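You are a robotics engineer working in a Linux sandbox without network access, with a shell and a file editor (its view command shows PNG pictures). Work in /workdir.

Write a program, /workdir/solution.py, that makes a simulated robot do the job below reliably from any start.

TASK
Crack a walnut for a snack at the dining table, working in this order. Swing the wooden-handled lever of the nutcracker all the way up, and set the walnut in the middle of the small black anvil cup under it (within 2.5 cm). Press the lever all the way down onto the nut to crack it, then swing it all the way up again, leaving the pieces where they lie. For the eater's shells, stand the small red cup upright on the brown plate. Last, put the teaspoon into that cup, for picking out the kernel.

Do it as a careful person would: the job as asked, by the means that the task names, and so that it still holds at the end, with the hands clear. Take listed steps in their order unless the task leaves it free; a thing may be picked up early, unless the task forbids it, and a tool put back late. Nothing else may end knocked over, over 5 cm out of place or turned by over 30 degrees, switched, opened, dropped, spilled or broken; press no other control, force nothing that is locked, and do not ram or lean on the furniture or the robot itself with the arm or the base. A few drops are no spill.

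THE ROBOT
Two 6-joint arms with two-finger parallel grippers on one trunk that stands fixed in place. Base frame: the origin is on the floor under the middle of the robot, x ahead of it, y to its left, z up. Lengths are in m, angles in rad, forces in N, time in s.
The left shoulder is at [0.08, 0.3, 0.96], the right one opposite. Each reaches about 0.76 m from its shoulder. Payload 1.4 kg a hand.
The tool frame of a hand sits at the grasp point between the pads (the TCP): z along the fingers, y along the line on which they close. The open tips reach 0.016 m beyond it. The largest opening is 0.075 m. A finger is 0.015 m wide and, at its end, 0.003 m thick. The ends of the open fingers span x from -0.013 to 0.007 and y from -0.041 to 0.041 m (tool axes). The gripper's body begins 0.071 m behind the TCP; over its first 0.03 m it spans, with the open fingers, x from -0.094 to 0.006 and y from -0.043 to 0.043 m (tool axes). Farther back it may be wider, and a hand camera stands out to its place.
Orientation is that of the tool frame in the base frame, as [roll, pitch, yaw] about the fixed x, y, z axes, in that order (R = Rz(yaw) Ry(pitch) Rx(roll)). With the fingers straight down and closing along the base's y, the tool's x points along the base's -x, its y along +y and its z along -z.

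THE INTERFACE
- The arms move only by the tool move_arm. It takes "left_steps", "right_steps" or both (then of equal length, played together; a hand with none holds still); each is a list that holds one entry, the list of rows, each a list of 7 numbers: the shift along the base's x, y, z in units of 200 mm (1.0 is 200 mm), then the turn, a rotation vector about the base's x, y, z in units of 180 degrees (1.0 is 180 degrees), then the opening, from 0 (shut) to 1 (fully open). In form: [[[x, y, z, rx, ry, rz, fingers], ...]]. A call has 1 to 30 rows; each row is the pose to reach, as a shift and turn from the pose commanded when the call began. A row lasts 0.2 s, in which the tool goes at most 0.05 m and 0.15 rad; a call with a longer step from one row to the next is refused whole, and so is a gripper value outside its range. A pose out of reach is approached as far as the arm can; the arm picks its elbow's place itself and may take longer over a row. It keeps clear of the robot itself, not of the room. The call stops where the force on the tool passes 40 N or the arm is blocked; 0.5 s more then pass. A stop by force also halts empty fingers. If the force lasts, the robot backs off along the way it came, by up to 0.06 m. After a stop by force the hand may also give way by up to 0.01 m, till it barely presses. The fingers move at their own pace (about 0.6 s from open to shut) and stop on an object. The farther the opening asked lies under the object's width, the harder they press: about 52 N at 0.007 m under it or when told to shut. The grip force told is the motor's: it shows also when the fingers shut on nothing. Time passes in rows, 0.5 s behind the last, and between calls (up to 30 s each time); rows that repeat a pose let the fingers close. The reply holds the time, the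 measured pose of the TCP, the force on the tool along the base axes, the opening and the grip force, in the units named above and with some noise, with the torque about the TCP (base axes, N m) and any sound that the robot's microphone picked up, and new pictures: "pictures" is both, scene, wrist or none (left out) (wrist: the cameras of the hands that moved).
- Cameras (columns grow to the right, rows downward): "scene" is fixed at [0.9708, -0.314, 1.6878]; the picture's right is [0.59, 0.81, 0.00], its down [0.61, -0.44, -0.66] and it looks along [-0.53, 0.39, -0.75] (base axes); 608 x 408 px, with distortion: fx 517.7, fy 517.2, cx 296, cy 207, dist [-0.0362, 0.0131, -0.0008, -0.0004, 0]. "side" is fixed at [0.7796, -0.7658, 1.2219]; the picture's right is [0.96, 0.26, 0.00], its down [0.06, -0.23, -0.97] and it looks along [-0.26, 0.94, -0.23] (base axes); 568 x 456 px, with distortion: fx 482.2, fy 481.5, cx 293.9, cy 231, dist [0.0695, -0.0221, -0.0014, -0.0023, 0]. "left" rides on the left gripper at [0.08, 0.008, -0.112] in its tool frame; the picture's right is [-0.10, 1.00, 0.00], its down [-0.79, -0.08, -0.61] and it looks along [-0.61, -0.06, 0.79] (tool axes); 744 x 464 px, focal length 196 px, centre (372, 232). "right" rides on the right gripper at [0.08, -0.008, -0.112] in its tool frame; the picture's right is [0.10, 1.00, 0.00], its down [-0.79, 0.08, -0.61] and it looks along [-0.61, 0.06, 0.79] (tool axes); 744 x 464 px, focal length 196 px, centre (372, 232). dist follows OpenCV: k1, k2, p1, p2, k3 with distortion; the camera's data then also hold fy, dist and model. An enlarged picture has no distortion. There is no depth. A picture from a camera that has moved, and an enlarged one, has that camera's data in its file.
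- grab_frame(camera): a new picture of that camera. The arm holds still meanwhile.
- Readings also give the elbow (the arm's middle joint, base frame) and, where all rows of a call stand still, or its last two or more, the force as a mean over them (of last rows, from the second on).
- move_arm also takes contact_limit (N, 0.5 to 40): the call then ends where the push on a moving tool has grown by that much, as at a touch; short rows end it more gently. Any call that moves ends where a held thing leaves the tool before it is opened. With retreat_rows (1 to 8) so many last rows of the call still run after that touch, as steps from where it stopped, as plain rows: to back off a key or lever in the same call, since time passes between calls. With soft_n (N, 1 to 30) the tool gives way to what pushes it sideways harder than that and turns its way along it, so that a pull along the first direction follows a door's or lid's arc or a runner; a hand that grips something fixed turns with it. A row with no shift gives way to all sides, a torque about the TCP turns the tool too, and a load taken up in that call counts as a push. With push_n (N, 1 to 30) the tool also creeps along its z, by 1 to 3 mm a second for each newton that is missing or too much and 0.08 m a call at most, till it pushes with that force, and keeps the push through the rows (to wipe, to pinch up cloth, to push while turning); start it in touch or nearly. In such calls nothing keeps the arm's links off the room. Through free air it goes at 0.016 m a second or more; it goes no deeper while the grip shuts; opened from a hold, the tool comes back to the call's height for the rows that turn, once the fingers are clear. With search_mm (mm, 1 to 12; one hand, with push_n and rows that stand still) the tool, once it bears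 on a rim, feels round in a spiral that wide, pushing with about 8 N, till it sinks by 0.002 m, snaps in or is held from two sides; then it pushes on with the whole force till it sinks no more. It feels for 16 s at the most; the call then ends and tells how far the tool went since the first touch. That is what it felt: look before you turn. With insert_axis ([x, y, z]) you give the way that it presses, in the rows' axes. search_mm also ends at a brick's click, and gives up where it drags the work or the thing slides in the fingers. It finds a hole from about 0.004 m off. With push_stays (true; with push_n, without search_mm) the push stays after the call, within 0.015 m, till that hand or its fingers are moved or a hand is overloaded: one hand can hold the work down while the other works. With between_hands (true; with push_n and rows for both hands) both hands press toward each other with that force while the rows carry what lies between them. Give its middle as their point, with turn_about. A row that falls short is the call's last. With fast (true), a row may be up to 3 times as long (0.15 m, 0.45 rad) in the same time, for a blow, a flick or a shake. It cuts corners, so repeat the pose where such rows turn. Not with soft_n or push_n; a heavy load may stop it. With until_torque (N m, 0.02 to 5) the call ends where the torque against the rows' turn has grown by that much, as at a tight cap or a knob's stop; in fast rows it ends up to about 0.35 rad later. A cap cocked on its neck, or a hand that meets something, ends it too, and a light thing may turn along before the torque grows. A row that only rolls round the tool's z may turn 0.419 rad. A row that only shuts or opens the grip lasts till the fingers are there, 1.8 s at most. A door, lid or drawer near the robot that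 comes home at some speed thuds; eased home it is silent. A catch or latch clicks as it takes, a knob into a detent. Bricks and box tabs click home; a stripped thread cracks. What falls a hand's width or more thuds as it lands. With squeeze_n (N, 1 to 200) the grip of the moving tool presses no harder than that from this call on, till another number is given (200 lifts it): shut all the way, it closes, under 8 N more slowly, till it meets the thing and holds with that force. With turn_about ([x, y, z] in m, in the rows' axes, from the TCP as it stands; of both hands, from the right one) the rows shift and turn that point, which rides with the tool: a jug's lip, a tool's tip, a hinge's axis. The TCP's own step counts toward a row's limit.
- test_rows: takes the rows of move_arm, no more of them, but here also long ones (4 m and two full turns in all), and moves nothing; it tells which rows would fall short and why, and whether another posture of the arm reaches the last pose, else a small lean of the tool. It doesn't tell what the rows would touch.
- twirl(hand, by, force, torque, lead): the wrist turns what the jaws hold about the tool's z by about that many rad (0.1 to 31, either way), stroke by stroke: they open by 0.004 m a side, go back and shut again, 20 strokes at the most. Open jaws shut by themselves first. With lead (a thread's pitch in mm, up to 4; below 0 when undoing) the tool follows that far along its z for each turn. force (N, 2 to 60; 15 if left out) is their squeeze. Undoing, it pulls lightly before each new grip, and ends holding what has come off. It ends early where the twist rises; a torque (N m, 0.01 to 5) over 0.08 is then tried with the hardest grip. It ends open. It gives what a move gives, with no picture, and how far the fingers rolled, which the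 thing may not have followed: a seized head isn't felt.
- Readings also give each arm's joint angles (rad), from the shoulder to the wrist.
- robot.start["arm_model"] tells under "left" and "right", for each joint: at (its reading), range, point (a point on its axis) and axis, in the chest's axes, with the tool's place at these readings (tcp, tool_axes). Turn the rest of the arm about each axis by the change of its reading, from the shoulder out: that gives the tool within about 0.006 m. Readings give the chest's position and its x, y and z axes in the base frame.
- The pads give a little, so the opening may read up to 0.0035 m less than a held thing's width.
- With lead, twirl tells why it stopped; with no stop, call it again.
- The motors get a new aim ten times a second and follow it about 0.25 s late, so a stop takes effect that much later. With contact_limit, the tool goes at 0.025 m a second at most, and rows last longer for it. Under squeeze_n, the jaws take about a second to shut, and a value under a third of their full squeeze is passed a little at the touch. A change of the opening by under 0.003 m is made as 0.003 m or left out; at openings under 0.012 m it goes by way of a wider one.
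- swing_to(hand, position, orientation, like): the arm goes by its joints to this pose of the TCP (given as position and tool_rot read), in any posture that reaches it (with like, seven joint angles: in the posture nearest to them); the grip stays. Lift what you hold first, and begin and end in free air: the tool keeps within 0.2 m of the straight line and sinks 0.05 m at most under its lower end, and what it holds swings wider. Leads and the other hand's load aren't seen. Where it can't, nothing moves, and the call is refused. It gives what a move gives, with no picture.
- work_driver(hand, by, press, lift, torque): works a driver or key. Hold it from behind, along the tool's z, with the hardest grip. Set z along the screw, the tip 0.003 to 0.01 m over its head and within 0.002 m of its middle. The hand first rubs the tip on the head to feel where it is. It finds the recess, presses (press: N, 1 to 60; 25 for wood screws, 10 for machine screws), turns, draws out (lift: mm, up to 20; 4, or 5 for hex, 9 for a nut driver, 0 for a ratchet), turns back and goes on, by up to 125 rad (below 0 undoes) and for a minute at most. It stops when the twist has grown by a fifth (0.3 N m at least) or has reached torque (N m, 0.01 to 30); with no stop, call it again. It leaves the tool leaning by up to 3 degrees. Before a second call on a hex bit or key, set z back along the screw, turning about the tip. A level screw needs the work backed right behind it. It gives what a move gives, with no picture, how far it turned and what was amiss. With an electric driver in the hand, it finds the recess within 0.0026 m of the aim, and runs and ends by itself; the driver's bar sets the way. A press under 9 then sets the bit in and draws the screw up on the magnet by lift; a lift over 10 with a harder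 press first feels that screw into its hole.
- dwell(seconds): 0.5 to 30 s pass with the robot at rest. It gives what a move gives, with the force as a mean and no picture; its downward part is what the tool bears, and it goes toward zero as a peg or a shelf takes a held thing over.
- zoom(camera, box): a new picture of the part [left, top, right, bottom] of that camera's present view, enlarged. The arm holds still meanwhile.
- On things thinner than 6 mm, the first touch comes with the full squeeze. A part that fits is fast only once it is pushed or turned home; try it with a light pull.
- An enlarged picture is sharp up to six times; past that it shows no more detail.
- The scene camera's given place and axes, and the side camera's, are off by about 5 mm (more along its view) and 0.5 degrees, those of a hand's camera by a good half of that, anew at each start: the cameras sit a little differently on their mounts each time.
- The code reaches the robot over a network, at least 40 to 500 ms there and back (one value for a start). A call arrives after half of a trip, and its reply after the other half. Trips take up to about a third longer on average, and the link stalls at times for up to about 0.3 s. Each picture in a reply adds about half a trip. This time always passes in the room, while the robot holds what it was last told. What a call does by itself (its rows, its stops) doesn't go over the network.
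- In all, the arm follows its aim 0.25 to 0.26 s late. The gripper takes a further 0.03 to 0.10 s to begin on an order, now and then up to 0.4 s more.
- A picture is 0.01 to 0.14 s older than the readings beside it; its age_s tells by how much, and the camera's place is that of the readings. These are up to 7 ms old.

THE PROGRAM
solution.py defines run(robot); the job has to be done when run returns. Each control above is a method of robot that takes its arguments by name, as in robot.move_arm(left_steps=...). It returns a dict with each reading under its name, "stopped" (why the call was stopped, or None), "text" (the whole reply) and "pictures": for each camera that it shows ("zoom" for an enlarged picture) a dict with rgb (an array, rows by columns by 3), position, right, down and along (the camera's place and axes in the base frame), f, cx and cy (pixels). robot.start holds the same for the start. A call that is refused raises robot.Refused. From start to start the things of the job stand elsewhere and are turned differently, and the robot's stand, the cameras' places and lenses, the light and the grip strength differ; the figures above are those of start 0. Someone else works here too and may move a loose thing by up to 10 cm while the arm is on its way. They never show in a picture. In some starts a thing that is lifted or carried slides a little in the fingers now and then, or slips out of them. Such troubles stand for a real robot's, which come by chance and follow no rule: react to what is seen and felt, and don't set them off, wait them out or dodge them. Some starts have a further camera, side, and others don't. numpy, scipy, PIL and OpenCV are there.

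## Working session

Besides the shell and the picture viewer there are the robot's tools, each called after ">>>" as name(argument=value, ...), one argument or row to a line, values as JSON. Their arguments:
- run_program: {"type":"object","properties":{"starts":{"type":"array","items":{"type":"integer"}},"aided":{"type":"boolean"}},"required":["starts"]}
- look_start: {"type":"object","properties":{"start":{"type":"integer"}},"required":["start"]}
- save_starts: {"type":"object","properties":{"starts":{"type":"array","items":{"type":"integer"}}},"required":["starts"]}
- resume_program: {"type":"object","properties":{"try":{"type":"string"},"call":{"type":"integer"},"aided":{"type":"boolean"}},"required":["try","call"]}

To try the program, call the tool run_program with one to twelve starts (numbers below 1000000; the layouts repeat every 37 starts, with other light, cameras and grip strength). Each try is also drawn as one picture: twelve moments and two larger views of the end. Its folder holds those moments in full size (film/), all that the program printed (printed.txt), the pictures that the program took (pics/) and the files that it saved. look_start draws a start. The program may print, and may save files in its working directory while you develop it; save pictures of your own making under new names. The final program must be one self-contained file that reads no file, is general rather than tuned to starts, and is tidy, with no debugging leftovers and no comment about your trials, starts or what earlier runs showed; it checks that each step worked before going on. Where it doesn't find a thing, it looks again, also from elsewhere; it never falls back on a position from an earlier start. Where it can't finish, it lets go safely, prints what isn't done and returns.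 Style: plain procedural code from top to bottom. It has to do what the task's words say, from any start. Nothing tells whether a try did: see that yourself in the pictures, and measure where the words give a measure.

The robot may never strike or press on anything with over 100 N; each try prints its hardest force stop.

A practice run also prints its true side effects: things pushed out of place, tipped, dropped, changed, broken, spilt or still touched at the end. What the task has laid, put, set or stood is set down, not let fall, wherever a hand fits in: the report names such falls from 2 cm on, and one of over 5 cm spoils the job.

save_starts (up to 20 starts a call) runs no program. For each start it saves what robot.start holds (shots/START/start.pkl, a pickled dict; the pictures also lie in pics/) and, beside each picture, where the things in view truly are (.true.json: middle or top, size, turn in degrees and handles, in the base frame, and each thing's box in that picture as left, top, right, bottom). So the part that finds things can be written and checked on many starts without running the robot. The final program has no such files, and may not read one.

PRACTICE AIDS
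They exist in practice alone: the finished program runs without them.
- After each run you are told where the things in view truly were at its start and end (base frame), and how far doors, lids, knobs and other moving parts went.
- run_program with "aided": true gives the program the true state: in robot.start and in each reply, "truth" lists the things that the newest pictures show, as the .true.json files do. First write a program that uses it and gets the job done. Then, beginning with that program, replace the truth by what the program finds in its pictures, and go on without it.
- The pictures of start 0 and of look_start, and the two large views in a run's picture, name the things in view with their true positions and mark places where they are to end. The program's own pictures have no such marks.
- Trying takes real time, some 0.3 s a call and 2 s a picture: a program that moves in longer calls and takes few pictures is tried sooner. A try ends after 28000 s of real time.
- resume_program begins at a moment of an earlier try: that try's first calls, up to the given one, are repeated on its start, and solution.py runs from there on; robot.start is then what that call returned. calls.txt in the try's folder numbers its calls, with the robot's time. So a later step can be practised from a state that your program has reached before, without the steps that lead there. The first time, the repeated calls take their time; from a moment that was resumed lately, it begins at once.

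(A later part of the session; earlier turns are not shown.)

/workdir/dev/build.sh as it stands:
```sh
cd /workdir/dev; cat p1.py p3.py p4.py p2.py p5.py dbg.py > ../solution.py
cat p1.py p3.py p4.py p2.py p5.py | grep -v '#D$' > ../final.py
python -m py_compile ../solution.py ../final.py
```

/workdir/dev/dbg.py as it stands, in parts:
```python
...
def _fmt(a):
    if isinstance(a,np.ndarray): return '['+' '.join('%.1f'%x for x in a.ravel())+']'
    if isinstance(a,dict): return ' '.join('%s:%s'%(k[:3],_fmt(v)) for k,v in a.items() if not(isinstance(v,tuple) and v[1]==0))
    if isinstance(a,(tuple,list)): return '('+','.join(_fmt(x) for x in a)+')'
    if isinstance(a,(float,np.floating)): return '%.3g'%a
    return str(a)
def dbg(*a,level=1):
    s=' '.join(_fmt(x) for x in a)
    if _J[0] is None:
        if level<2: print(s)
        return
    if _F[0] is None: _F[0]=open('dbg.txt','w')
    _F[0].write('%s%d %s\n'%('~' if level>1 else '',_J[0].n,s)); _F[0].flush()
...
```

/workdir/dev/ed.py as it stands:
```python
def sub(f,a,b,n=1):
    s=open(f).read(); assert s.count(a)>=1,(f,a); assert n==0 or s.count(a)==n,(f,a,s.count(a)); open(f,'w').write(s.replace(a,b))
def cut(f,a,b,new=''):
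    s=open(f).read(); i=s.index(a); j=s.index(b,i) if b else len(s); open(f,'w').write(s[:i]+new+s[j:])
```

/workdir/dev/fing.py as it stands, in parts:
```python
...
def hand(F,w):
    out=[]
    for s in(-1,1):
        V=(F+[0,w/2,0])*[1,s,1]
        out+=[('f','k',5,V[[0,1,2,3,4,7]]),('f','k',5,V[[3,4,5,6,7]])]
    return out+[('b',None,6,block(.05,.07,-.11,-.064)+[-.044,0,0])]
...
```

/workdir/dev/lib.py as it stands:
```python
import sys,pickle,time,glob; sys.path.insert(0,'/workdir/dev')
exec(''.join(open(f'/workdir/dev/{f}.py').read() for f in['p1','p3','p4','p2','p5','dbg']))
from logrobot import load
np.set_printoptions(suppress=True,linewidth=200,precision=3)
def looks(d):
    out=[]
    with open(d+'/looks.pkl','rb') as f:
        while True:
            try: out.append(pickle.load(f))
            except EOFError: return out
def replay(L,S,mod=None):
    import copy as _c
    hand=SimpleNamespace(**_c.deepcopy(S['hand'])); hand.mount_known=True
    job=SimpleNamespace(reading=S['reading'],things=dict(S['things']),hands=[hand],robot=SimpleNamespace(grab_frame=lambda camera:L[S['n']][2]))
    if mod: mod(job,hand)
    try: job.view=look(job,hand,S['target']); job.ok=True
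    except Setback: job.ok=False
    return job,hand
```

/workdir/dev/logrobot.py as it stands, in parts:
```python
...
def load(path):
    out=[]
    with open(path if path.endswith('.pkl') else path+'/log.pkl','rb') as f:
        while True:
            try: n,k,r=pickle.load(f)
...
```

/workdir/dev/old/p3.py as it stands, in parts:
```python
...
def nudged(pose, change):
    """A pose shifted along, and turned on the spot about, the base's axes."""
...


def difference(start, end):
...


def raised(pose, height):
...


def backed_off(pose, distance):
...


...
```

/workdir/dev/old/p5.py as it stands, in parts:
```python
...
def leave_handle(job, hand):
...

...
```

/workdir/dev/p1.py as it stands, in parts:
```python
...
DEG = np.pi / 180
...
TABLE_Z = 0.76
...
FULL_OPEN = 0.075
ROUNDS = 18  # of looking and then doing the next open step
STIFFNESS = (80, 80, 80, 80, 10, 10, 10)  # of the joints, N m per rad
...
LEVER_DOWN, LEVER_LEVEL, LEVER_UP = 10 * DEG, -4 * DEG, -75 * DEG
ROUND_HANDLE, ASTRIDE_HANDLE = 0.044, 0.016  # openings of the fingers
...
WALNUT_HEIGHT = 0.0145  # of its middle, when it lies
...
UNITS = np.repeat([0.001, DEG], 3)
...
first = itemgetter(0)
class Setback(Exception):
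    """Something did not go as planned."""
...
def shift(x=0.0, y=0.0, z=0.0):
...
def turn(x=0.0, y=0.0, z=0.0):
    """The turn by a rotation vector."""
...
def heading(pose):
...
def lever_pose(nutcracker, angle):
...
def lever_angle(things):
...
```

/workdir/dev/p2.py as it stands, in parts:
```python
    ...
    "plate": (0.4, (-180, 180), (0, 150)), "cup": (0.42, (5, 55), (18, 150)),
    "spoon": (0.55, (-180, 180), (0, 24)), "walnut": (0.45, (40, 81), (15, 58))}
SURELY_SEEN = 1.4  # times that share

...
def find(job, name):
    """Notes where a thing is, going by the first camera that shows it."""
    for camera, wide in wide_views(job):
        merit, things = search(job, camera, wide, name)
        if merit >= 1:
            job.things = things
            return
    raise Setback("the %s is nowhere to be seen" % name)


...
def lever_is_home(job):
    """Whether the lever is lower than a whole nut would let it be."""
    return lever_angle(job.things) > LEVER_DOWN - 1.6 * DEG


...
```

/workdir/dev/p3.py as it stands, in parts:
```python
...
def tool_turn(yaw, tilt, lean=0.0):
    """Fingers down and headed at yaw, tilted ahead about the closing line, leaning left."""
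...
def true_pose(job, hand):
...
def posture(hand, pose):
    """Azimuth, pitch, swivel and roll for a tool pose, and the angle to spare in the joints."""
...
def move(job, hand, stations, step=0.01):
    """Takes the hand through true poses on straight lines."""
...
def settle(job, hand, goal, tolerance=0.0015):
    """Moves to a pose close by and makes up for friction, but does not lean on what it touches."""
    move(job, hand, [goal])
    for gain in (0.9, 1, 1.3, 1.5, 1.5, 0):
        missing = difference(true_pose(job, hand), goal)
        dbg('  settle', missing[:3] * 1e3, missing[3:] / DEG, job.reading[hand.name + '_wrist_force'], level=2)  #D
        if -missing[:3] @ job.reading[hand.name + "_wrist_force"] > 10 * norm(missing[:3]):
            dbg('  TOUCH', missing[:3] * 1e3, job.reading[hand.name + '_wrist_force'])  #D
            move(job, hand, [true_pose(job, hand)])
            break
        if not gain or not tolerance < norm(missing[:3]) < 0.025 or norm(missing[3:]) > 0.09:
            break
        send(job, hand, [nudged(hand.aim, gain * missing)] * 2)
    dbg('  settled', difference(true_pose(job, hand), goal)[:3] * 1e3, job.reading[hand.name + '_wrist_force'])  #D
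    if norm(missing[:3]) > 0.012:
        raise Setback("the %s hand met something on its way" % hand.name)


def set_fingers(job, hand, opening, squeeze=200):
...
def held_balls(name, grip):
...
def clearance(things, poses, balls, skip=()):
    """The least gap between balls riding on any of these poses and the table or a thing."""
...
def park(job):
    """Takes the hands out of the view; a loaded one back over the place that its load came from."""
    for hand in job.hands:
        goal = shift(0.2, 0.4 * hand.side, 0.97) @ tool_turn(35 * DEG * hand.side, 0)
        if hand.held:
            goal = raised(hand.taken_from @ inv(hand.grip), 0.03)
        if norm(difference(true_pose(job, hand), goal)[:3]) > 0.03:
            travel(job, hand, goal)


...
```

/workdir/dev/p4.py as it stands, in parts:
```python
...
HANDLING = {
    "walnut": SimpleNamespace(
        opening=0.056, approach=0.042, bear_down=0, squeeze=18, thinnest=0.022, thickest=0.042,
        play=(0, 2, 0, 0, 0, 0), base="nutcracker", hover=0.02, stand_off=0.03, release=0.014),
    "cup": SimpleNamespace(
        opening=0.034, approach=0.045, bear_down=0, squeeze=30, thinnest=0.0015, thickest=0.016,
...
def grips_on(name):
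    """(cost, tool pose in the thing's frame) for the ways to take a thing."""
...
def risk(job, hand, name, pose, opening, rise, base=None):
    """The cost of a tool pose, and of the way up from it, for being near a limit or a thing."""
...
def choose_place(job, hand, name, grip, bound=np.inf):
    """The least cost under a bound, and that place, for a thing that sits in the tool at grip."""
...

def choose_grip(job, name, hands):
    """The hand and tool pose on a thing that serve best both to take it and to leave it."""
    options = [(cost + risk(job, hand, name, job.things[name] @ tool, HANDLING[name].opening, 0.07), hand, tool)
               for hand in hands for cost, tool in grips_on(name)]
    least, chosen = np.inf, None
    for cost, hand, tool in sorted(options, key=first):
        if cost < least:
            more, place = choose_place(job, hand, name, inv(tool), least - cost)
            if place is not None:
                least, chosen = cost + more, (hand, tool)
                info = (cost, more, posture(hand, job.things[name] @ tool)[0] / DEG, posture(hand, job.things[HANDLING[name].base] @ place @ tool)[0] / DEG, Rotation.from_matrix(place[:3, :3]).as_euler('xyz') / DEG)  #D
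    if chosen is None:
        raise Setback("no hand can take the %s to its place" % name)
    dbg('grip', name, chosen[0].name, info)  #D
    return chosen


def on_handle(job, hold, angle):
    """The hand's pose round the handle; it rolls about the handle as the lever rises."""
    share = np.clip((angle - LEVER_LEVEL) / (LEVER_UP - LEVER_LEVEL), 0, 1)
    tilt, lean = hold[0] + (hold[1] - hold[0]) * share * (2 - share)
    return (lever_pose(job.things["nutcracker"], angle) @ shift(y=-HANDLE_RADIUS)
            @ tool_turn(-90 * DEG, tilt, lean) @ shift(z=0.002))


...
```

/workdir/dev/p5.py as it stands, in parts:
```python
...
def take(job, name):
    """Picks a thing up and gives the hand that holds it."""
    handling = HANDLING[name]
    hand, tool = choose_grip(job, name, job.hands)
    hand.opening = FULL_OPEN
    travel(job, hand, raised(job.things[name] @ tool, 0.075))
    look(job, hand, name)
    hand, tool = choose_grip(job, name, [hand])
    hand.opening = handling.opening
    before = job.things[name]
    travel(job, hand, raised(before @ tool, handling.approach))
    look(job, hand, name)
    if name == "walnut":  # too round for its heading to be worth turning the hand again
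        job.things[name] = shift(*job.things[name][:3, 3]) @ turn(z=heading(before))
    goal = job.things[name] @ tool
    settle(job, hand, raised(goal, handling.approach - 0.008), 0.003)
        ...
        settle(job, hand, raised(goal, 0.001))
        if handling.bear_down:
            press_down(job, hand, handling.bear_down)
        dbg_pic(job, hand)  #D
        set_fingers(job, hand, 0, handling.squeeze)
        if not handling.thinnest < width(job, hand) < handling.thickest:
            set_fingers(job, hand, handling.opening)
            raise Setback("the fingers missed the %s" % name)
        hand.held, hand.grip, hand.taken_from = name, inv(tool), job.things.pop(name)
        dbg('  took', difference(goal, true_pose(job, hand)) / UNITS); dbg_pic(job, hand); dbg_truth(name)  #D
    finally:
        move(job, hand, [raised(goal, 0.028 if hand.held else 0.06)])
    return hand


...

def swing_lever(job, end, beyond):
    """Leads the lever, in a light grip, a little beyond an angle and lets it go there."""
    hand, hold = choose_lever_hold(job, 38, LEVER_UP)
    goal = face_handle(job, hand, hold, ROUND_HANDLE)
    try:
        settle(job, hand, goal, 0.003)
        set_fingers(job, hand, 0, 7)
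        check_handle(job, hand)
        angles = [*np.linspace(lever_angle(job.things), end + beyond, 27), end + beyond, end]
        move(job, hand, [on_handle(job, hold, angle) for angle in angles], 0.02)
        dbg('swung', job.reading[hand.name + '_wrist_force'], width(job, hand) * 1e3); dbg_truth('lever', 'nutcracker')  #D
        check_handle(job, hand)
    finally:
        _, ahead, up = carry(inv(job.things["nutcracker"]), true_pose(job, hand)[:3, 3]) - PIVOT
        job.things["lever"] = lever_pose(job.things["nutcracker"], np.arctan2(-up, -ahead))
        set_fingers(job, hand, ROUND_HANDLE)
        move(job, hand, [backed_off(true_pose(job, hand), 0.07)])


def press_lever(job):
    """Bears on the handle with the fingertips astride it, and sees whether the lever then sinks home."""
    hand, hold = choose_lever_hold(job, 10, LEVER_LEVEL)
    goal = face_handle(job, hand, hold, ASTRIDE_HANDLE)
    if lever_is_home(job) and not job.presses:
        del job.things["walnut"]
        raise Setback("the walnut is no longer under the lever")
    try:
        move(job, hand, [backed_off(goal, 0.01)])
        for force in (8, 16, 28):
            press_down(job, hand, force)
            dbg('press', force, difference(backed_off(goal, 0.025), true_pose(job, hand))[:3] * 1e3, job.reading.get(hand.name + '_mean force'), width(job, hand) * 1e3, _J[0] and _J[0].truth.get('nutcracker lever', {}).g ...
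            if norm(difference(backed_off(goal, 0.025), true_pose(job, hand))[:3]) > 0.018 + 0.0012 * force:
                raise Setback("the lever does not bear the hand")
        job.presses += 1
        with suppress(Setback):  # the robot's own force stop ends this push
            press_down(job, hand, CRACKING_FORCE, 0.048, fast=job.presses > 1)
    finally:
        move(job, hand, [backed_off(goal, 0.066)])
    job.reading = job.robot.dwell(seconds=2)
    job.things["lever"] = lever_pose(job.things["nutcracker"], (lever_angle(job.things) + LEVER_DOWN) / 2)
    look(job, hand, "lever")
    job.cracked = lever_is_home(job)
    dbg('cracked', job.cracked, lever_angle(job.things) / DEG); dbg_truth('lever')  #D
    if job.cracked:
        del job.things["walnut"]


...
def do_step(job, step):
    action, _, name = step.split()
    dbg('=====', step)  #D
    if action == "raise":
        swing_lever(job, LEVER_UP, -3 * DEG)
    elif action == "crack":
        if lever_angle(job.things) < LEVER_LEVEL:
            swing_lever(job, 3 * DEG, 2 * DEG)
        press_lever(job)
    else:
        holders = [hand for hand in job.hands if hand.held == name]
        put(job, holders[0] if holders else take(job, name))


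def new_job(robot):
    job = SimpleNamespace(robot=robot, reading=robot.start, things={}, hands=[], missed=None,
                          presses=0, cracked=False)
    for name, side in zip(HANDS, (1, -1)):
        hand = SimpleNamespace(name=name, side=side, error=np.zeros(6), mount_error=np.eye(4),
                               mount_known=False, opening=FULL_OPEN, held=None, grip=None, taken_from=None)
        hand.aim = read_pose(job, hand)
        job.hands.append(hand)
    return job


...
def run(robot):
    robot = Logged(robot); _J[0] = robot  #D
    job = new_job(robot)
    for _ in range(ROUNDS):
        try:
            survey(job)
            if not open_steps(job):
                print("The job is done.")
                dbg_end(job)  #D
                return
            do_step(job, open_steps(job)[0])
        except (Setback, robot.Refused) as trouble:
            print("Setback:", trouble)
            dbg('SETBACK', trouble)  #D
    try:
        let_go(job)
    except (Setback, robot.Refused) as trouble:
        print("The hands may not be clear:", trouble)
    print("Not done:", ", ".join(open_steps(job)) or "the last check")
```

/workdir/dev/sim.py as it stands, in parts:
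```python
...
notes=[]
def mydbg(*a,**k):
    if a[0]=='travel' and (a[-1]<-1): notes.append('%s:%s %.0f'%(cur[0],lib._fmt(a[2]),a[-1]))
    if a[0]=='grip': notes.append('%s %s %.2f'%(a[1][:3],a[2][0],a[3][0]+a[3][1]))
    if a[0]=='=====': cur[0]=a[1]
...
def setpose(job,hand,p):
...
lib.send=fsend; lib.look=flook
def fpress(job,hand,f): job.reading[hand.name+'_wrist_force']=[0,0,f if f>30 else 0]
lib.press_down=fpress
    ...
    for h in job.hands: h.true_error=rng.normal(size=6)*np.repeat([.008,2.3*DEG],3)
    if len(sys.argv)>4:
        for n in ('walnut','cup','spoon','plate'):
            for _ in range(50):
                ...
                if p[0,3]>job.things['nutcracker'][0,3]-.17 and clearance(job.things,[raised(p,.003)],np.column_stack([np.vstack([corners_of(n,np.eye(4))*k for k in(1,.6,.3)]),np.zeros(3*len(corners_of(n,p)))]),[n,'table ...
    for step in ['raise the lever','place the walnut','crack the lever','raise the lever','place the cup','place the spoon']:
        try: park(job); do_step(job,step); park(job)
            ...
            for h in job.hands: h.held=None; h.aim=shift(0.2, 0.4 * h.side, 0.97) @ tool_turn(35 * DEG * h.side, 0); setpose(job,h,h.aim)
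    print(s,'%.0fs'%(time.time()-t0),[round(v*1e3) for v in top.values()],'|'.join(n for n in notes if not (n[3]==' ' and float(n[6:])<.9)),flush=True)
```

View /tmp/m.png

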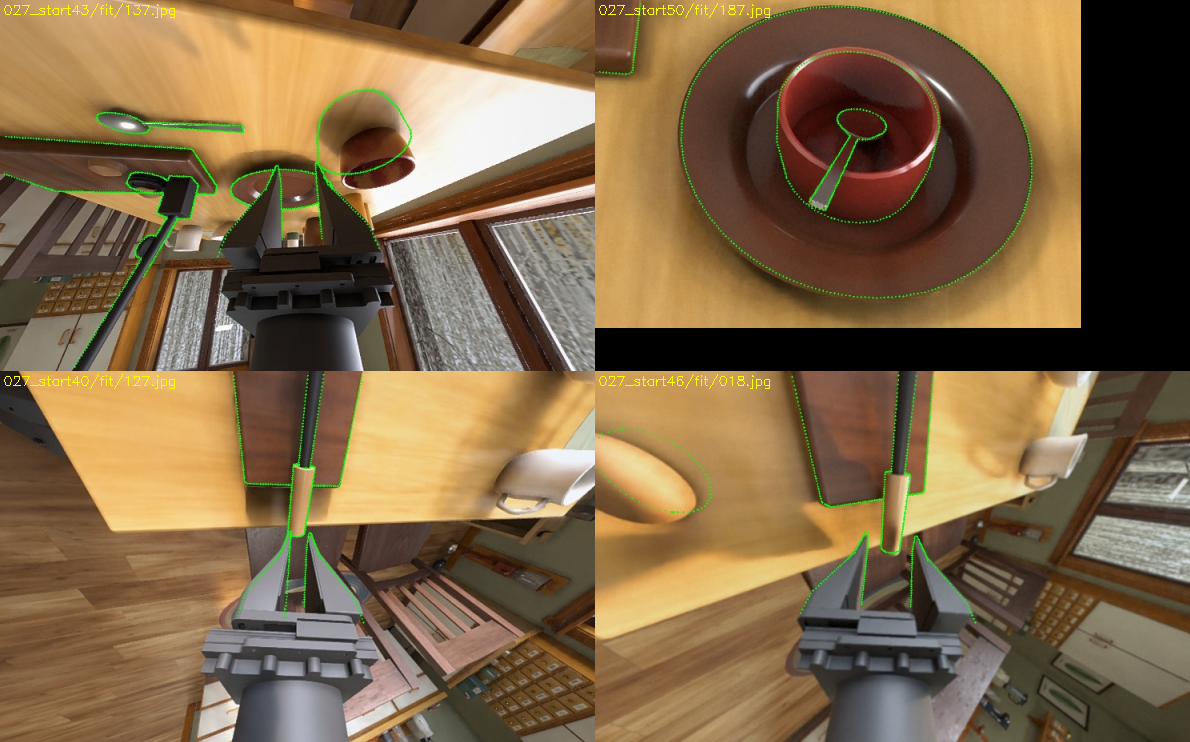

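```bash
cd /workdir/dev && export OMP_NUM_THREADS=1 OPENBLAS_NUM_THREADS=1 && python - <<'E'
from ed import *
sub('p2.py','"spoon": (0.55, (-180, 180), (0, 24))','"spoon": (0.68, (-180, 180), (0, 150))')
sub('p2.py','SURELY_SEEN = 1.4','SURELY_SEEN = 1.25')
sub('p2.py','LEVER_DOWN - 1.6 * DEG','LEVER_DOWN - 2.2 * DEG')
sub('p3.py','''        if -missing[:3] @ job.reading[hand.name + "_wrist_force"] > 10 * norm(missing[:3]):''','''        force = job.reading[hand.name + "_wrist_force"]
        if force[2] > 6.5 or -missing[:3] @ force > 10 * norm(missing[:3]):''')
sub('p5.py','''        settle(job, hand, goal, 0.003)
        set_fingers(job, hand, 0, 7)''','''        settle(job, hand, raised(goal, 0.003), 0.003)
        set_fingers(job, hand, 0, 7)''')
sub('p5.py','''    finally:
        move(job, hand, [backed_off(goal, 0.066)])
''','''    finally:
        move(job, hand, [astride])
        leave_handle(job, hand, 0.04)
''')
sub('p5.py','''        set_fingers(job, hand, ROUND_HANDLE)
        move(job, hand, [backed_off(true_pose(job, hand), 0.07)])
''','''        leave_handle(job, hand, 0.07)
''')
sub('p5.py','''def swing_lever(''','''def leave_handle(job, hand, distance):
    set_fingers(job, hand, ROUND_HANDLE)
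    move(job, hand, [backed_off(true_pose(job, hand), distance)])


def swing_lever(''')
sub('p5.py','difference(backed_off(goal, 0.025), true_pose','difference(astride, true_pose',2)
sub('p5.py','''    try:
        move(job, hand, [backed_off(goal, 0.01)])''','''    astride = backed_off(goal, 0.025)
    try:
        move(job, hand, [backed_off(astride, -0.015)])''')
sub('p5.py','''    elif action == "crack":
        if lever_angle(job.things) < LEVER_LEVEL:
            swing_lever(job, 3 * DEG, 2 * DEG)
        press_lever(job)''','''    elif action == "crack" and lever_angle(job.things) < -12 * DEG:
        swing_lever(job, 3 * DEG, 2 * DEG)
    elif action == "crack":
        press_lever(job)''')
E
cat > /tmp/a.py <<'E'
import sys; sys.path.insert(0,'/workdir/dev')
from lib import *
import re
d='/workdir/runs/027_start42'; S=looks(d); L=load(d)
job=new_job(SimpleNamespace(start=L[0][2])); job.things=dict(S[-1]['things'])
for h in job.hands:
    for s in S:
        if s['hand']['name']==h.name: h.error=s['hand']['error']
    print(h.name,h.error/UNITS)
for l in open(d+'/dbg.txt'):
    m=re.match(r'(\d+) sight scene \((\w+),([\d.]+).*\[(.*)\] (\S+)',l)
    if m and int(m[1])<160 and m[2] not in('walnut','lever'): job.things[m[2]]=shift(*np.array(m[4].split(),float)/1e3)@turn(z=float(m[5])*DEG)
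job.things['lever']=lever_pose(job.things['nutcracker'],LEVER_UP)
print({n:p[:3,3] for n,p in job.things.items()})
for h in job.hands:
    for c,tool in grips_on('spoon'):
        p=job.things['spoon']@tool; po,sp=posture(h,nudged(p,-h.error))
        print(h.name,(po/DEG).round(),round(sp,2),risk(job,h,'spoon',p,.028,.07),choose_place(job,h,'spoon',inv(tool))[0])
E
python /tmp/a.py
```

```text
left [-7.025 12.299  2.828 -0.437 -2.69  -0.565]
right [ 2.337  3.166  4.676 -0.493 -1.88   2.882]
{'nutcracker': array([ 0.602, -0.062,  0.76 ]), 'lever': array([0.601, 0.033, 0.834]), 'plate': array([0.676, 0.217, 0.76 ]), 'spoon': array([ 0.511, -0.037,  0.76 ]), 'cup': array([0.681, 0.215, 0.766])}
left [-28.   8. -18. 122.] -0.13 inf inf
left [-31.   3.  -9. 123.] -0.15 inf inf
left [-33.  -2.  -1. 126.] -0.38 inf inf
left [-36.  -9.   7. 128.] -0.7 inf 0.8796952970816806
left [-38. -16.  14. 132.] -1.04 inf 0.6677470859298498
left [-41. -24.  20. 136.] -1.39 inf 0.45779402717673917
left [-44. -17.  12. -43.] -1.65 inf 0.40595047818139113
left [-42.  -9.   6. -46.] -1.32 inf 0.3915068509623273
left [-40.  -2.  -1. -48.] -0.99 inf 0.35892160961421604
left [-37.   4.  -9. -50.] -0.66 inf 0.21534692386961496
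left [-35.  10. -17. -51.] -0.34 inf 0.060643828568765934
left [-32.  16. -25. -51.] -0.03 inf 0.6032639710048131
right [ 39. -14. -14.  49.] -0.85 inf inf
right [36. -7. -6. 52.] -0.55 inf inf
right [34. -1.  1. 55.] -0.27 inf inf
right [31.  4. 10. 57.] 0.01 inf inf
right [28.  9. 19. 59.] 0.27 0.06929267359646521 inf
right [25. 13. 28. 61.] 0.51 0.06779089019756655 inf
right [  20.    6.   20. -112.] 0.04 0.5195142421687134 inf
right [  23.    3.   10. -114.] 0.01 0.5668344998402665 inf
right [  26.   -1.    1. -117.] -0.04 inf inf
right [  29.   -6.   -7. -120.] -0.1 inf inf
right [  32.  -12.  -15. -125.] -0.31 inf inf
right [  35.  -20.  -22. -129.] -0.61 inf inf
```

```bash
cd /workdir/dev && export OMP_NUM_THREADS=1 OPENBLAS_NUM_THREADS=1 && python - <<'E'
from ed import *
cut('p4.py',"def choose_grip(job","def on_handle(job",'''def possible_grips(job, name, hands):
    """(cost, hand, tool pose in the thing's frame) for the grips that it allows where it lies."""
    options = [(cost + risk(job, hand, name, job.things[name] @ tool, HANDLING[name].opening, 0.07), hand, tool)
               for hand in hands for cost, tool in grips_on(name)]
    return sorted([option for option in options if option[0] < np.inf], key=first)


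def direct_grip(job, name, hands):
    """The least cost, and the hand and tool pose, of taking a thing and leaving it at its place."""
    best = np.inf, None, None
    for cost, hand, tool in possible_grips(job, name, hands):
        if cost < best[0]:
            more, place = choose_place(job, hand, name, inv(tool), best[0] - cost)
            if place is not None:
                best = cost + more, hand, tool
    return best


def free_spots(job, name):
    """Poses for a thing on the table between where things first lay, the nearest to it first."""
    pose = job.things[name]
    points = [a + share * (b - a) for a, b in itertools.permutations(job.first_seen.values(), 2) for share in (0.1, 0.36)]
    for point in sorted(points, key=lambda point: norm(point - pose[:2, 3])):
        for yaw in heading(pose) + np.array([0, 40, -40, 80, -80]) * DEG:
            spot = shift(*point, TABLE_Z + WALNUT_HEIGHT * (name == "walnut")) @ turn(z=yaw)
            if clearance(job.things, [spot], held_balls(name, shift(z=0.005)), [name, "table"]) > 0.025:
                yield spot


def choose_grip(job, name, hands):
    """The hand and tool pose to take a thing with, and where that hand can put it down again.

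    That is where it lies now or, if no grip there gets it to its place, a spot that allows one.
    """
    cost, hand, tool = direct_grip(job, name, hands)
    dbg('grip', name, hand and hand.name, cost, hand and posture(hand, job.things[name] @ tool)[0] / DEG)  #D
    if cost < np.inf:
        return hand, tool, job.things[name]
    options, later = possible_grips(job, name, hands), copy(job)
    for spot in free_spots(job, name):
        later.things = {**job.things, name: spot}
        reaching = [(hand, tool, spot) for _, hand, tool in options[:12]
                    if risk(job, hand, name, spot @ tool, HANDLING[name].opening, 0.04) < 0.6]
        if reaching and direct_grip(later, name, job.hands)[0] < 1:
            dbg('stopover', name, reaching[0][0].name, spot[:3, 3] * 1e3, heading(spot) / DEG)  #D
            return reaching[0]
    raise Setback("no hand can take the %s to its place" % name)


''')
sub('p5.py',"hand, tool = choose_grip(job, name, job.hands)","hand, tool, _ = choose_grip(job, name, job.hands)")
sub('p5.py',"hand, tool = choose_grip(job, name, [hand])","hand, tool, hand.spot = choose_grip(job, name, [hand])")
sub('p5.py',"""        hand.held, hand.grip, hand.taken_from = name, inv(tool), job.things.pop(name)
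""","""        hand.held, hand.grip = name, inv(tool)
        del job.things[name]
""")
sub('p5.py',"taken_from","spot",0)
sub('p3.py',"taken_from","spot",0)
sub('p3.py',"back over the place that its load came from","to where it could put its load down")
sub('p5.py',"things={}, hands=[], missed=None,\n                          presses","things={}, first_seen={}, missed=None,\n                          hands=[], presses")
sub('p2.py',"""            job.things = things
""","""            job.things = things
            job.first_seen.setdefault(name, things[name][:2, 3])
""")
sub('sim.py',"""    if a[0]=='grip': notes.append('%s %s %.2f'%(a[1][:3],a[2][0],a[3][0]+a[3][1]))""","""    if a[0]=='grip': notes.append('%s %s %.2f'%(a[1][:3],(a[2] or '-')[0],a[3]))
    if a[0]=='stopover': notes.append('STOPOVER %s %s'%(a[2],lib._fmt(a[3:])))""")
sub('sim.py',"def fpress(job,hand,f): job.reading[hand.name+'_wrist_force']=[0,0,f if f>30 else 0]","def fpress(job,hand,f,*a,**k): pass")
sub('sim.py',"    if len(sys.argv)>4:\n        for n in ('walnut','cup','spoon','plate'):","    job.first_seen={n:p[:2,3].copy() for n,p in job.things.items() if n!='lever'}\n    if len(sys.argv)>4:\n        for n in ('walnut','cup','spoon'):")
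cut('sim.py',"    for step in [","    print(s,","""    for step in ['raise the lever','place the walnut','crack the lever','crack the lever','raise the lever','place the cup','place the spoon']:
      for k in range(3):
        try: park(job); do_step(job,step); park(job); break
        except Setback as e:
            if k==2: notes.append('FAIL %s: %s %s'%(step,e,job.things[step.split()[-1]][:2,3]))
            for h in job.hands: h.held=None; h.aim=shift(0.2, 0.4 * h.side, 0.97) @ tool_turn(35 * DEG * h.side, 0); setpose(job,h,h.aim)
    notes[:]=[n for n in dict.fromkeys(notes) if not (n[3]==' ' and float(n[6:])<1.2)]
    if not notes: continue
""")
E
(timeout 560 python sim.py 0 2 100 m > /tmp/s0 2>&1 &  timeout 560 python sim.py 1 2 100 m > /tmp/s1 2>&1; wait); cat /tmp/s0 /tmp/s1 | cut -c1-250
```

```text
5 7s [69, 40, 98] spo - inf|STOPOVER right ([489.2 -33.1 760.0],91)
13 11s [69, 41, 88] place the walnut:[550.0 -46.5 846.3] -3
17 6s [69, 40, 98] spo - inf|STOPOVER right ([484.7 -68.7 760.0],106)
```

```bash
cd /workdir/dev && export OMP_NUM_THREADS=1 OPENBLAS_NUM_THREADS=1 && sed -i 's/job.hands)\[0\] < 1:/job.hands)[0] < 0.75:/' p4.py && sh build.sh; for s in 40 41 42 43 45 46 47 48 49 50 51; do echo -n "$s "; for n in walnut cup spoon; do grep "REL $n" ../runs/027_start$s/dbg.txt | tail -1 | sed 's/.*est//;s/true/|/;s/\.[0-9]//g' | tr '\n' ' '; echo -n "   "; done; echo; done; (timeout 500 python sim.py 0 1 200 m > /tmp/s0 2>&1 &  timeout 500 python sim.py 0 1 300 m > /tmp/s1 2>&1; wait); cat /tmp/s0 /tmp/s1 | cut -c1-250
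```

```text
40  [0 0 14] 10 76 | [1 6 17] 21 74     [2 -0 29] 004 -0235 | [4 2 28] 0 129     [31 -8 52] 33 165 | [33 -7 51] 31 165    
41  [-0 2 14] 97 -70 | [-1 0 18] 15 -67     [-0 0 29] 09 15 | [1 -3 28] 1 -93     [-14 -28 51] 43 60 | [-12 -27 46] 42 60    
42  [0 1 16] 10 -119 | [-1 3 19] 11 -125     [2 -0 29] 084 0977 | [5 -3 28] 1 130       
43  [2 2 18] 10 -120 | [2 5 19] 15 -113     [2 0 29] 019 -15 | [3 -1 28] 0 148     [31 -0 51] 33 -180 | [30 1 50] 31 -180    
45  [0 0 16] 10 -120 | [0 5 18] 10 -130     [0 -0 29] 091 15 | [3 0 28] 0 4     [31 0 50] 32 -180 | [28 2 54] 31 -179    
46  [2 2 16] 10 90 | [4 7 18] 17 105     [0 -0 29] 057 0512 | [1 0 28] 1 -141     [32 0 51] 33 180 | [30 2 51] 31 -180    
47  [0 0 16] 10 60 | [1 7 18] 21 -48     [-0 0 28] 078 -04 | [2 -1 28] 1 92     [31 0 50] 32 180 | [32 3 50] 32 -179    
48  [0 0 16] 16 -134 | [4 6 18] 25 51     [1 0 28] 096 15 | [3 1 28] 0 -131     [-12 -30 51] 42 75 | [-7 -27 46] 41 78    
49  [-1 1 14] 10 -103 | [-0 9 17] 20 86     [0 -0 29] 057 0664 | [1 -2 29] 1 -165     [30 -8 52] 32 165 | [29 -6 52] 32 164    
50  [-0 0 14] 10 -74 | [0 2 16] 17 -59     [1 0 29] 046 -30 | [3 1 28] 0 78     [31 -8 50] 32 165 | [30 -8 50] 31 165    
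51  [0 0 15] 91 -103 | [0 5 18] 20 84     [0 0 29] 035 -15 | [2 0 29] 1 175     [35 -0 57] 33 180 | [34 0 55] 31 180    
13 12s [69, 41, 76] place the walnut:[550.0 -46.5 846.3] -3
25 11s [69, 41, 77] place the walnut:[550.0 3.5 846.3] -3
9 5s [69, 40] spo - inf|FAIL place the spoon: no hand can take the spoon to its place [0.522 0.086]
13 11s [69, 40, 74] place the walnut:[550.0 -46.5 846.3] -3
```

```bash
cd /workdir/dev && python - <<'E'
from ed import *
sub('p5.py','''    for _ in range(ROUNDS):
        try:''','''    setbacks = []
    for _ in range(ROUNDS):
        try:''')
sub('p5.py','''            dbg('SETBACK', trouble)  #D
''','''            dbg('SETBACK', trouble)  #D
            setbacks.append(str(trouble))
            if setbacks.count(str(trouble)) > 5:
                break
''')
sub('p1.py','ROUNDS = 18','ROUNDS = 22')
E
sh build.sh
```

```text
(no output)
```

>>> run_program(
  starts=[42,44,52,53,54,55,56,57,58,59,60,61],
  aided=true,
)

```text
start 42: the program ran to its end; ended at 477 s after 248 calls; force stops 2, the hardest at 52 N; side effects: none; picture: runs/028_start42/film.png
truly, at the start (base frame, m): nutcracker lever middle [0.6, -0.14, 0.803], turned to 10.0 degrees (shut -75.0, open 10.0); walnut middle [0.454, -0.019, 0.775], turned -105.0 degrees; nutcracker anvil top [0.6, -0.018, 0.79], turned 90.0 degrees; custard cup middle [0.46, 0.334, 0.783], turned 131.0 degrees; nut dish middle [0.676, 0.211, 0.772], turned -105.0 degrees; teaspoon middle [0.509, -0.041, 0.762], turned 91.0 degrees; beeswax candle middle [0.7, 0.37, 0.797], turned 90.0 degrees; lever nutcracker middle [0.6, -0.065, 0.799], turned 0.0 degrees; beeswax candle middle [0.77, 0.43, 0.797], turned 90.0 degrees
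truly, at the end (base frame, m): nutcracker lever middle [0.601, -0.015, 1.001], turned to -75.0 degrees (shut -75.0, open 10.0); walnut middle [-20.253, 42.146, -99.985], turned -103.0 degrees; nutcracker anvil top [0.601, -0.018, 0.79], turned 91.0 degrees; custard cup middle [0.68, 0.209, 0.788], turned 130.0 degrees; nut dish middle [0.676, 0.211, 0.772], turned -105.0 degrees; teaspoon middle [0.707, 0.21, 0.803], turned 179.0 degrees
truly, parts that move: nutcracker lever turns from -75 (shut) to 10 (open) degrees: 10 at the start, -75 to 10 on the way, -75 at the end
Setback: stopped in row 1 (right hand): the held thing left the tool; the commanded pose is now the measured one
Setback: the spoon cannot be brought to its place in this grip
The job is done.

start 44: the program ran to its end; ended at 364 s after 208 calls; force stops 2, the hardest at 52 N; side effects: none; picture: runs/028_start44/film.png
truly, at the start (base frame, m): nutcracker lever middle [0.5, 0.16, 0.803], turned to 10.0 degrees (shut -75.0, open 10.0); walnut middle [0.322, 0.191, 0.775], turned -19.0 degrees; nutcracker anvil top [0.5, 0.282, 0.79], turned 90.0 degrees; custard cup middle [0.369, 0.49, 0.783], turned 139.0 degrees; nut dish middle [0.604, 0.507, 0.772], turned -93.0 degrees; teaspoon middle [0.358, 0.344, 0.762], turned 52.0 degrees; lever nutcracker middle [0.5, 0.235, 0.799], turned 0.0 degrees; beeswax candle middle [0.6, 0.67, 0.797], turned 90.0 degrees
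truly, at the end (base frame, m): nutcracker lever middle [0.5, 0.285, 1.001], turned to -75.0 degrees (shut -75.0, open 10.0); walnut middle [-20.348, 42.446, -99.985], turned 97.0 degrees; nutcracker anvil top [0.5, 0.282, 0.79], turned 90.0 degrees; custard cup middle [0.598, 0.507, 0.788], turned 134.0 degrees; nut dish middle [0.604, 0.507, 0.772], turned -93.0 degrees; teaspoon middle [0.577, 0.531, 0.805], turned -46.0 degrees; lever nutcracker middle [0.5, 0.235, 0.799], turned 0.0 degrees
truly, parts that move: nutcracker lever turns from -75 (shut) to 10 (open) degrees: 10 at the start, -75 to 10 on the way, -75 at the end
Setback: stopped in row 1 (left hand): the held thing left the tool; the commanded pose is now the measured one
The job is done.

start 52: the program ran to its end; ended at 361 s after 195 calls; force stops 1, the hardest at 42 N; side effects: none; picture: runs/028_start52/film.png
truly, at the start (base frame, m): nutcracker lever middle [0.6, -0.14, 0.803], turned to 10.0 degrees (shut -75.0, open 10.0); walnut middle [0.491, -0.025, 0.775], turned -159.0 degrees; nutcracker anvil top [0.6, -0.018, 0.79], turned 90.0 degrees; custard cup middle [0.474, 0.223, 0.783], turned -18.0 degrees; nut dish middle [0.694, 0.21, 0.772], turned 177.0 degrees; teaspoon middle [0.45, 0.124, 0.762], turned 9.0 degrees; beeswax candle middle [0.7, 0.37, 0.797], turned 90.0 degrees; lever nutcracker middle [0.6, -0.065, 0.799], turned 0.0 degrees; beeswax candle middle [0.77, 0.43, 0.797], turned 90.0 degrees
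truly, at the end (base frame, m): nutcracker lever middle [0.601, -0.016, 1.001], turned to -75.0 degrees (shut -75.0, open 10.0); walnut middle [-20.254, 42.147, -99.985], turned -122.0 degrees; nutcracker anvil top [0.601, -0.018, 0.79], turned 91.0 degrees; custard cup middle [0.688, 0.206, 0.788], turned -38.0 degrees; nut dish middle [0.694, 0.21, 0.772], turned 177.0 degrees; teaspoon middle [0.667, 0.18, 0.806], turned 50.0 degrees
truly, parts that move: nutcracker lever turns from -75 (shut) to 10 (open) degrees: 10 at the start, -75 to 10 on the way, -75 at the end
The job is done.

start 53: the program ran to its end; ended at 1227 s after 817 calls; force stops 2, the hardest at 49 N; side effects: none; picture: runs/028_start53/film.png
truly, at the start (base frame, m): nutcracker lever middle [0.6, -0.14, 0.803], turned to 10.0 degrees (shut -75.0, open 10.0); walnut middle [0.446, -0.093, 0.775], turned -92.0 degrees; nutcracker anvil top [0.6, -0.018, 0.79], turned 90.0 degrees; custard cup middle [0.478, 0.297, 0.783], turned -178.0 degrees; nut dish middle [0.679, 0.208, 0.772], turned -102.0 degrees; teaspoon middle [0.443, 0.029, 0.762], turned 57.0 degrees; beeswax candle middle [0.7, 0.37, 0.797], turned 90.0 degrees; lever nutcracker middle [0.6, -0.065, 0.799], turned 0.0 degrees; beeswax candle middle [0.77, 0.43, 0.797], turned 90.0 degrees
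truly, at the end (base frame, m): nutcracker lever middle [0.611, -0.016, 1.001], turned to -74.9 degrees (shut -75.0, open 10.0); walnut middle [-20.252, 42.145, -99.985], turned -92.0 degrees; nutcracker anvil top [0.611, -0.019, 0.79], turned 97.0 degrees; custard cup middle [0.681, 0.207, 0.788], turned -171.0 degrees; nut dish middle [0.679, 0.208, 0.772], turned -102.0 degrees; teaspoon middle [0.711, 0.209, 0.804], turned -178.0 degrees
truly, parts that move: nutcracker lever turns from -75 (shut) to 10 (open) degrees: 10 at the start, -75 to 10 on the way, -74.9 at the end
Setback: stopped in row 2 (right hand): the held thing left the tool; the commanded pose is now the measured one
Setback: stopped in row 8 (right hand): the held thing left the tool; the commanded pose is now the measured one
Setback: the cup is not where it was seen before
The job is done.

start 54: the program ran to its end; ended at 397 s after 190 calls; force stops 1, the hardest at 40 N; side effects: none; picture: runs/028_start54/film.png
truly, at the start (base frame, m): nutcracker lever middle [0.6, -0.14, 0.803], turned to 10.0 degrees (shut -75.0, open 10.0); walnut middle [0.498, -0.127, 0.775], turned 46.0 degrees; nutcracker anvil top [0.6, -0.018, 0.79], turned 90.0 degrees; custard cup middle [0.468, 0.29, 0.783], turned -18.0 degrees; nut dish middle [0.7, 0.186, 0.772], turned -98.0 degrees; teaspoon middle [0.461, 0.035, 0.762], turned 66.0 degrees; beeswax candle middle [0.7, 0.37, 0.797], turned 90.0 degrees; lever nutcracker middle [0.6, -0.065, 0.799], turned 0.0 degrees; beeswax candle middle [0.77, 0.43, 0.797], turned 90.0 degrees
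truly, at the end (base frame, m): nutcracker lever middle [0.603, -0.016, 1.001], turned to -75.0 degrees (shut -75.0, open 10.0); walnut middle [-20.249, 42.146, -99.985], turned 57.0 degrees; nutcracker anvil top [0.603, -0.019, 0.79], turned 93.0 degrees; custard cup middle [0.702, 0.186, 0.788], turned -41.0 degrees; nut dish middle [0.7, 0.186, 0.772], turned -98.0 degrees; teaspoon middle [0.731, 0.181, 0.804], turned 165.0 degrees
truly, parts that move: nutcracker lever turns from -75 (shut) to 10 (open) degrees: 10 at the start, -75 to 10 on the way, -75 at the end
The job is done.

start 55: the program ran to its end; ended at 423 s after 237 calls; force stops 2, the hardest at 49 N; side effects: none; picture: runs/028_start55/film.png
truly, at the start (base frame, m): nutcracker lever middle [0.6, -0.04, 0.803], turned to 10.0 degrees (shut -75.0, open 10.0); walnut middle [0.496, 0.046, 0.775], turned -179.0 degrees; nutcracker anvil top [0.6, 0.082, 0.79], turned 90.0 degrees; custard cup middle [0.473, 0.296, 0.783], turned -174.0 degrees; nut dish middle [0.673, 0.32, 0.772], turned 2.0 degrees; teaspoon middle [0.431, 0.091, 0.762], turned 89.0 degrees; lever nutcracker middle [0.6, 0.035, 0.799], turned 0.0 degrees; beeswax candle middle [0.7, 0.47, 0.797], turned 90.0 degrees; beeswax candle middle [0.77, 0.53, 0.797], turned 90.0 degrees
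truly, at the end (base frame, m): nutcracker lever middle [0.604, 0.084, 1.001], turned to -75.0 degrees (shut -75.0, open 10.0); walnut middle [-20.254, 42.248, -99.985], turned -144.0 degrees; nutcracker anvil top [0.604, 0.081, 0.79], turned 93.0 degrees; custard cup middle [0.676, 0.32, 0.788], turned -163.0 degrees; nut dish middle [0.673, 0.32, 0.772], turned 2.0 degrees; teaspoon middle [0.704, 0.322, 0.804], turned -179.0 degrees
truly, parts that move: nutcracker lever turns from -75 (shut) to 10 (open) degrees: 10 at the start, -75 to 10 on the way, -75 at the end
Setback: the right hand met something on its way
Setback: stopped in row 1 (right hand): the held thing left the tool; the commanded pose is now the measured one
The job is done.

start 56: the program ran to its end; ended at 351 s after 190 calls; force stops 1, the hardest at 43 N; side effects: none; picture: runs/028_start56/film.png
truly, at the start (base frame, m): nutcracker lever middle [0.6, -0.14, 0.803], turned to 10.0 degrees (shut -75.0, open 10.0); walnut middle [0.485, -0.032, 0.775], turned -88.0 degrees; nutcracker anvil top [0.6, -0.018, 0.79], turned 90.0 degrees; custard cup middle [0.475, 0.228, 0.783], turned -159.0 degrees; nut dish middle [0.65, 0.19, 0.772], turned 90.0 degrees; teaspoon middle [0.452, 0.071, 0.762], turned 87.0 degrees; beeswax candle middle [0.7, 0.37, 0.797], turned 90.0 degrees; lever nutcracker middle [0.6, -0.065, 0.799], turned 0.0 degrees; beeswax candle middle [0.77, 0.43, 0.797], turned 90.0 degrees
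truly, at the end (base frame, m): nutcracker lever middle [0.607, -0.019, 1.0], turned to -74.7 degrees (shut -75.0, open 10.0); walnut middle [-20.252, 42.145, -99.985], turned -83.0 degrees; nutcracker anvil top [0.607, -0.021, 0.79], turned 95.0 degrees; custard cup middle [0.654, 0.191, 0.788], turned -159.0 degrees; nut dish middle [0.65, 0.19, 0.772], turned 90.0 degrees; teaspoon middle [0.68, 0.186, 0.803], turned 163.0 degrees
truly, parts that move: nutcracker lever turns from -75 (shut) to 10 (open) degrees: 10 at the start, -74.9 to 10 on the way, -74.7 at the end
The job is done.

start 57: the program ran to its end; ended at 378 s after 207 calls; force stops 1, the hardest at 42 N; side effects: none; picture: runs/028_start57/film.png
truly, at the start (base frame, m): nutcracker lever middle [0.6, -0.14, 0.803], turned to 10.0 degrees (shut -75.0, open 10.0); walnut middle [0.439, -0.105, 0.775], turned 148.0 degrees; nutcracker anvil top [0.6, -0.018, 0.79], turned 90.0 degrees; custard cup middle [0.454, 0.298, 0.783], turned -40.0 degrees; nut dish middle [0.708, 0.189, 0.772], turned 5.0 degrees; teaspoon middle [0.451, 0.022, 0.762], turned -91.0 degrees; beeswax candle middle [0.7, 0.37, 0.797], turned 90.0 degrees; lever nutcracker middle [0.6, -0.065, 0.799], turned 0.0 degrees; beeswax candle middle [0.77, 0.43, 0.797], turned 90.0 degrees
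truly, at the end (base frame, m): nutcracker lever middle [0.603, -0.016, 1.001], turned to -75.0 degrees (shut -75.0, open 10.0); walnut middle [-20.254, 42.147, -99.985], turned -119.0 degrees; nutcracker anvil top [0.603, -0.019, 0.79], turned 92.0 degrees; custard cup middle [0.697, 0.197, 0.788], turned -78.0 degrees; nut dish middle [0.708, 0.189, 0.772], turned 5.0 degrees; teaspoon middle [0.696, 0.228, 0.804], turned -67.0 degrees
truly, parts that move: nutcracker lever turns from -75 (shut) to 10 (open) degrees: 10 at the start, -75 to 10 on the way, -75 at the end
The job is done.

start 58: the program ran to its end; ended at 411 s after 251 calls; force stops 1, the hardest at 43 N; side effects: none; picture: runs/028_start58/film.png
truly, at the start (base frame, m): nutcracker lever middle [0.6, -0.14, 0.803], turned to 10.0 degrees (shut -75.0, open 10.0); walnut middle [0.421, -0.119, 0.775], turned -69.0 degrees; nutcracker anvil top [0.6, -0.018, 0.79], turned 90.0 degrees; custard cup middle [0.454, 0.214, 0.783], turned -38.0 degrees; nut dish middle [0.645, 0.219, 0.772], turned -4.0 degrees; teaspoon middle [0.473, 0.062, 0.762], turned 122.0 degrees; beeswax candle middle [0.7, 0.37, 0.797], turned 90.0 degrees; lever nutcracker middle [0.6, -0.065, 0.799], turned 0.0 degrees; beeswax candle middle [0.77, 0.43, 0.797], turned 90.0 degrees
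truly, at the end (base frame, m): nutcracker lever middle [0.605, -0.016, 1.001], turned to -75.0 degrees (shut -75.0, open 10.0); walnut middle [-20.252, 42.145, -99.985], turned -82.0 degrees; nutcracker anvil top [0.605, -0.019, 0.79], turned 94.0 degrees; custard cup middle [0.646, 0.219, 0.788], turned -18.0 degrees; nut dish middle [0.645, 0.219, 0.772], turned -4.0 degrees; teaspoon middle [0.674, 0.222, 0.804], turned -180.0 degrees
truly, parts that move: nutcracker lever turns from -75 (shut) to 10 (open) degrees: 10 at the start, -75 to 10 on the way, -75 at the end
Setback: stopped in row 1 (right hand): the held thing left the tool; the commanded pose is now the measured one
The job is done.

start 59: the program ran to its end; ended at 432 s after 221 calls; force stops 1, the hardest at 45 N; side effects: none; picture: runs/028_start59/film.png
truly, at the start (base frame, m): nutcracker lever middle [0.55, -0.14, 0.803], turned to 10.0 degrees (shut -75.0, open 10.0); walnut middle [0.418, -0.206, 0.775], turned -1.0 degrees; nutcracker anvil top [0.55, -0.018, 0.79], turned 90.0 degrees; custard cup middle [0.4, 0.244, 0.783], turned -56.0 degrees; nut dish middle [0.6, 0.19, 0.772], turned 90.0 degrees; teaspoon middle [0.405, 0.08, 0.762], turned 153.0 degrees; beeswax candle middle [0.65, 0.37, 0.797], turned 90.0 degrees; lever nutcracker middle [0.55, -0.065, 0.799], turned 0.0 degrees; beeswax candle middle [0.72, 0.43, 0.797], turned 90.0 degrees
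truly, at the end (base frame, m): nutcracker lever middle [0.557, -0.018, 1.001], turned to -75.0 degrees (shut -75.0, open 10.0); walnut middle [-20.299, 42.145, -99.985], turned 81.0 degrees; nutcracker anvil top [0.557, -0.021, 0.79], turned 95.0 degrees; custard cup middle [0.603, 0.19, 0.788], turned -53.0 degrees; nut dish middle [0.6, 0.19, 0.772], turned 90.0 degrees; teaspoon middle [0.63, 0.184, 0.803], turned 165.0 degrees
truly, parts that move: nutcracker lever turns from -75 (shut) to 10 (open) degrees: 10 at the start, -75 to 10 on the way, -75 at the end
Setback: the spoon is not where it was seen before
Setback: the spoon slipped out
The job is done.

start 60: the program ran to its end; ended at 497 s after 231 calls; force stops 2, the hardest at 53 N; side effects: none; picture: runs/028_start60/film.png
truly, at the start (base frame, m): nutcracker lever middle [0.6, -0.14, 0.803], turned to 10.0 degrees (shut -75.0, open 10.0); walnut middle [0.495, -0.206, 0.775], turned -131.0 degrees; nutcracker anvil top [0.6, -0.018, 0.79], turned 90.0 degrees; custard cup middle [0.45, 0.253, 0.783], turned 112.0 degrees; nut dish middle [0.658, 0.214, 0.772], turned 99.0 degrees; teaspoon middle [0.437, 0.063, 0.762], turned -119.0 degrees; beeswax candle middle [0.7, 0.37, 0.797], turned 90.0 degrees; lever nutcracker middle [0.6, -0.065, 0.799], turned 0.0 degrees; beeswax candle middle [0.77, 0.43, 0.797], turned 90.0 degrees
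truly, at the end (base frame, m): nutcracker lever middle [0.602, -0.016, 1.001], turned to -75.0 degrees (shut -75.0, open 10.0); walnut middle [-20.253, 42.146, -99.985], turned -102.0 degrees; nutcracker anvil top [0.602, -0.019, 0.79], turned 91.0 degrees; custard cup middle [0.661, 0.213, 0.788], turned 114.0 degrees; nut dish middle [0.658, 0.214, 0.772], turned 99.0 degrees; teaspoon middle [0.69, 0.213, 0.804], turned 175.0 degrees
truly, parts that move: nutcracker lever turns from -75 (shut) to 10 (open) degrees: 10 at the start, -75 to 10 on the way, -75 at the end
Setback: stopped in row 1 (right hand): the held thing left the tool; the commanded pose is now the measured one
The job is done.

start 61: the program ran to its end; ended at 342 s after 190 calls; force stops 1, the hardest at 42 N; side effects: none; picture: runs/028_start61/film.png
truly, at the start (base frame, m): nutcracker lever middle [0.6, -0.14, 0.803], turned to 10.0 degrees (shut -75.0, open 10.0); walnut middle [0.464, -0.186, 0.775], turned 55.0 degrees; nutcracker anvil top [0.6, -0.018, 0.79], turned 90.0 degrees; custard cup middle [0.465, 0.262, 0.783], turned 38.0 degrees; nut dish middle [0.641, 0.195, 0.772], turned 179.0 degrees; teaspoon middle [0.47, 0.081, 0.762], turned 112.0 degrees; beeswax candle middle [0.7, 0.37, 0.797], turned 90.0 degrees; lever nutcracker middle [0.6, -0.065, 0.799], turned 0.0 degrees; beeswax candle middle [0.77, 0.43, 0.797], turned 90.0 degrees
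truly, at the end (base frame, m): nutcracker lever middle [0.612, -0.02, 1.001], turned to -75.0 degrees (shut -75.0, open 10.0); walnut middle [-20.247, 42.147, -99.985], turned 79.0 degrees; nutcracker anvil top [0.612, -0.023, 0.79], turned 98.0 degrees; custard cup middle [0.643, 0.194, 0.788], turned 41.0 degrees; nut dish middle [0.641, 0.195, 0.772], turned 180.0 degrees; teaspoon middle [0.673, 0.189, 0.804], turned 169.0 degrees
truly, parts that move: nutcracker lever turns from -75 (shut) to 10 (open) degrees: 10 at the start, -75 to 10 on the way, -75 at the end
The job is done.
```

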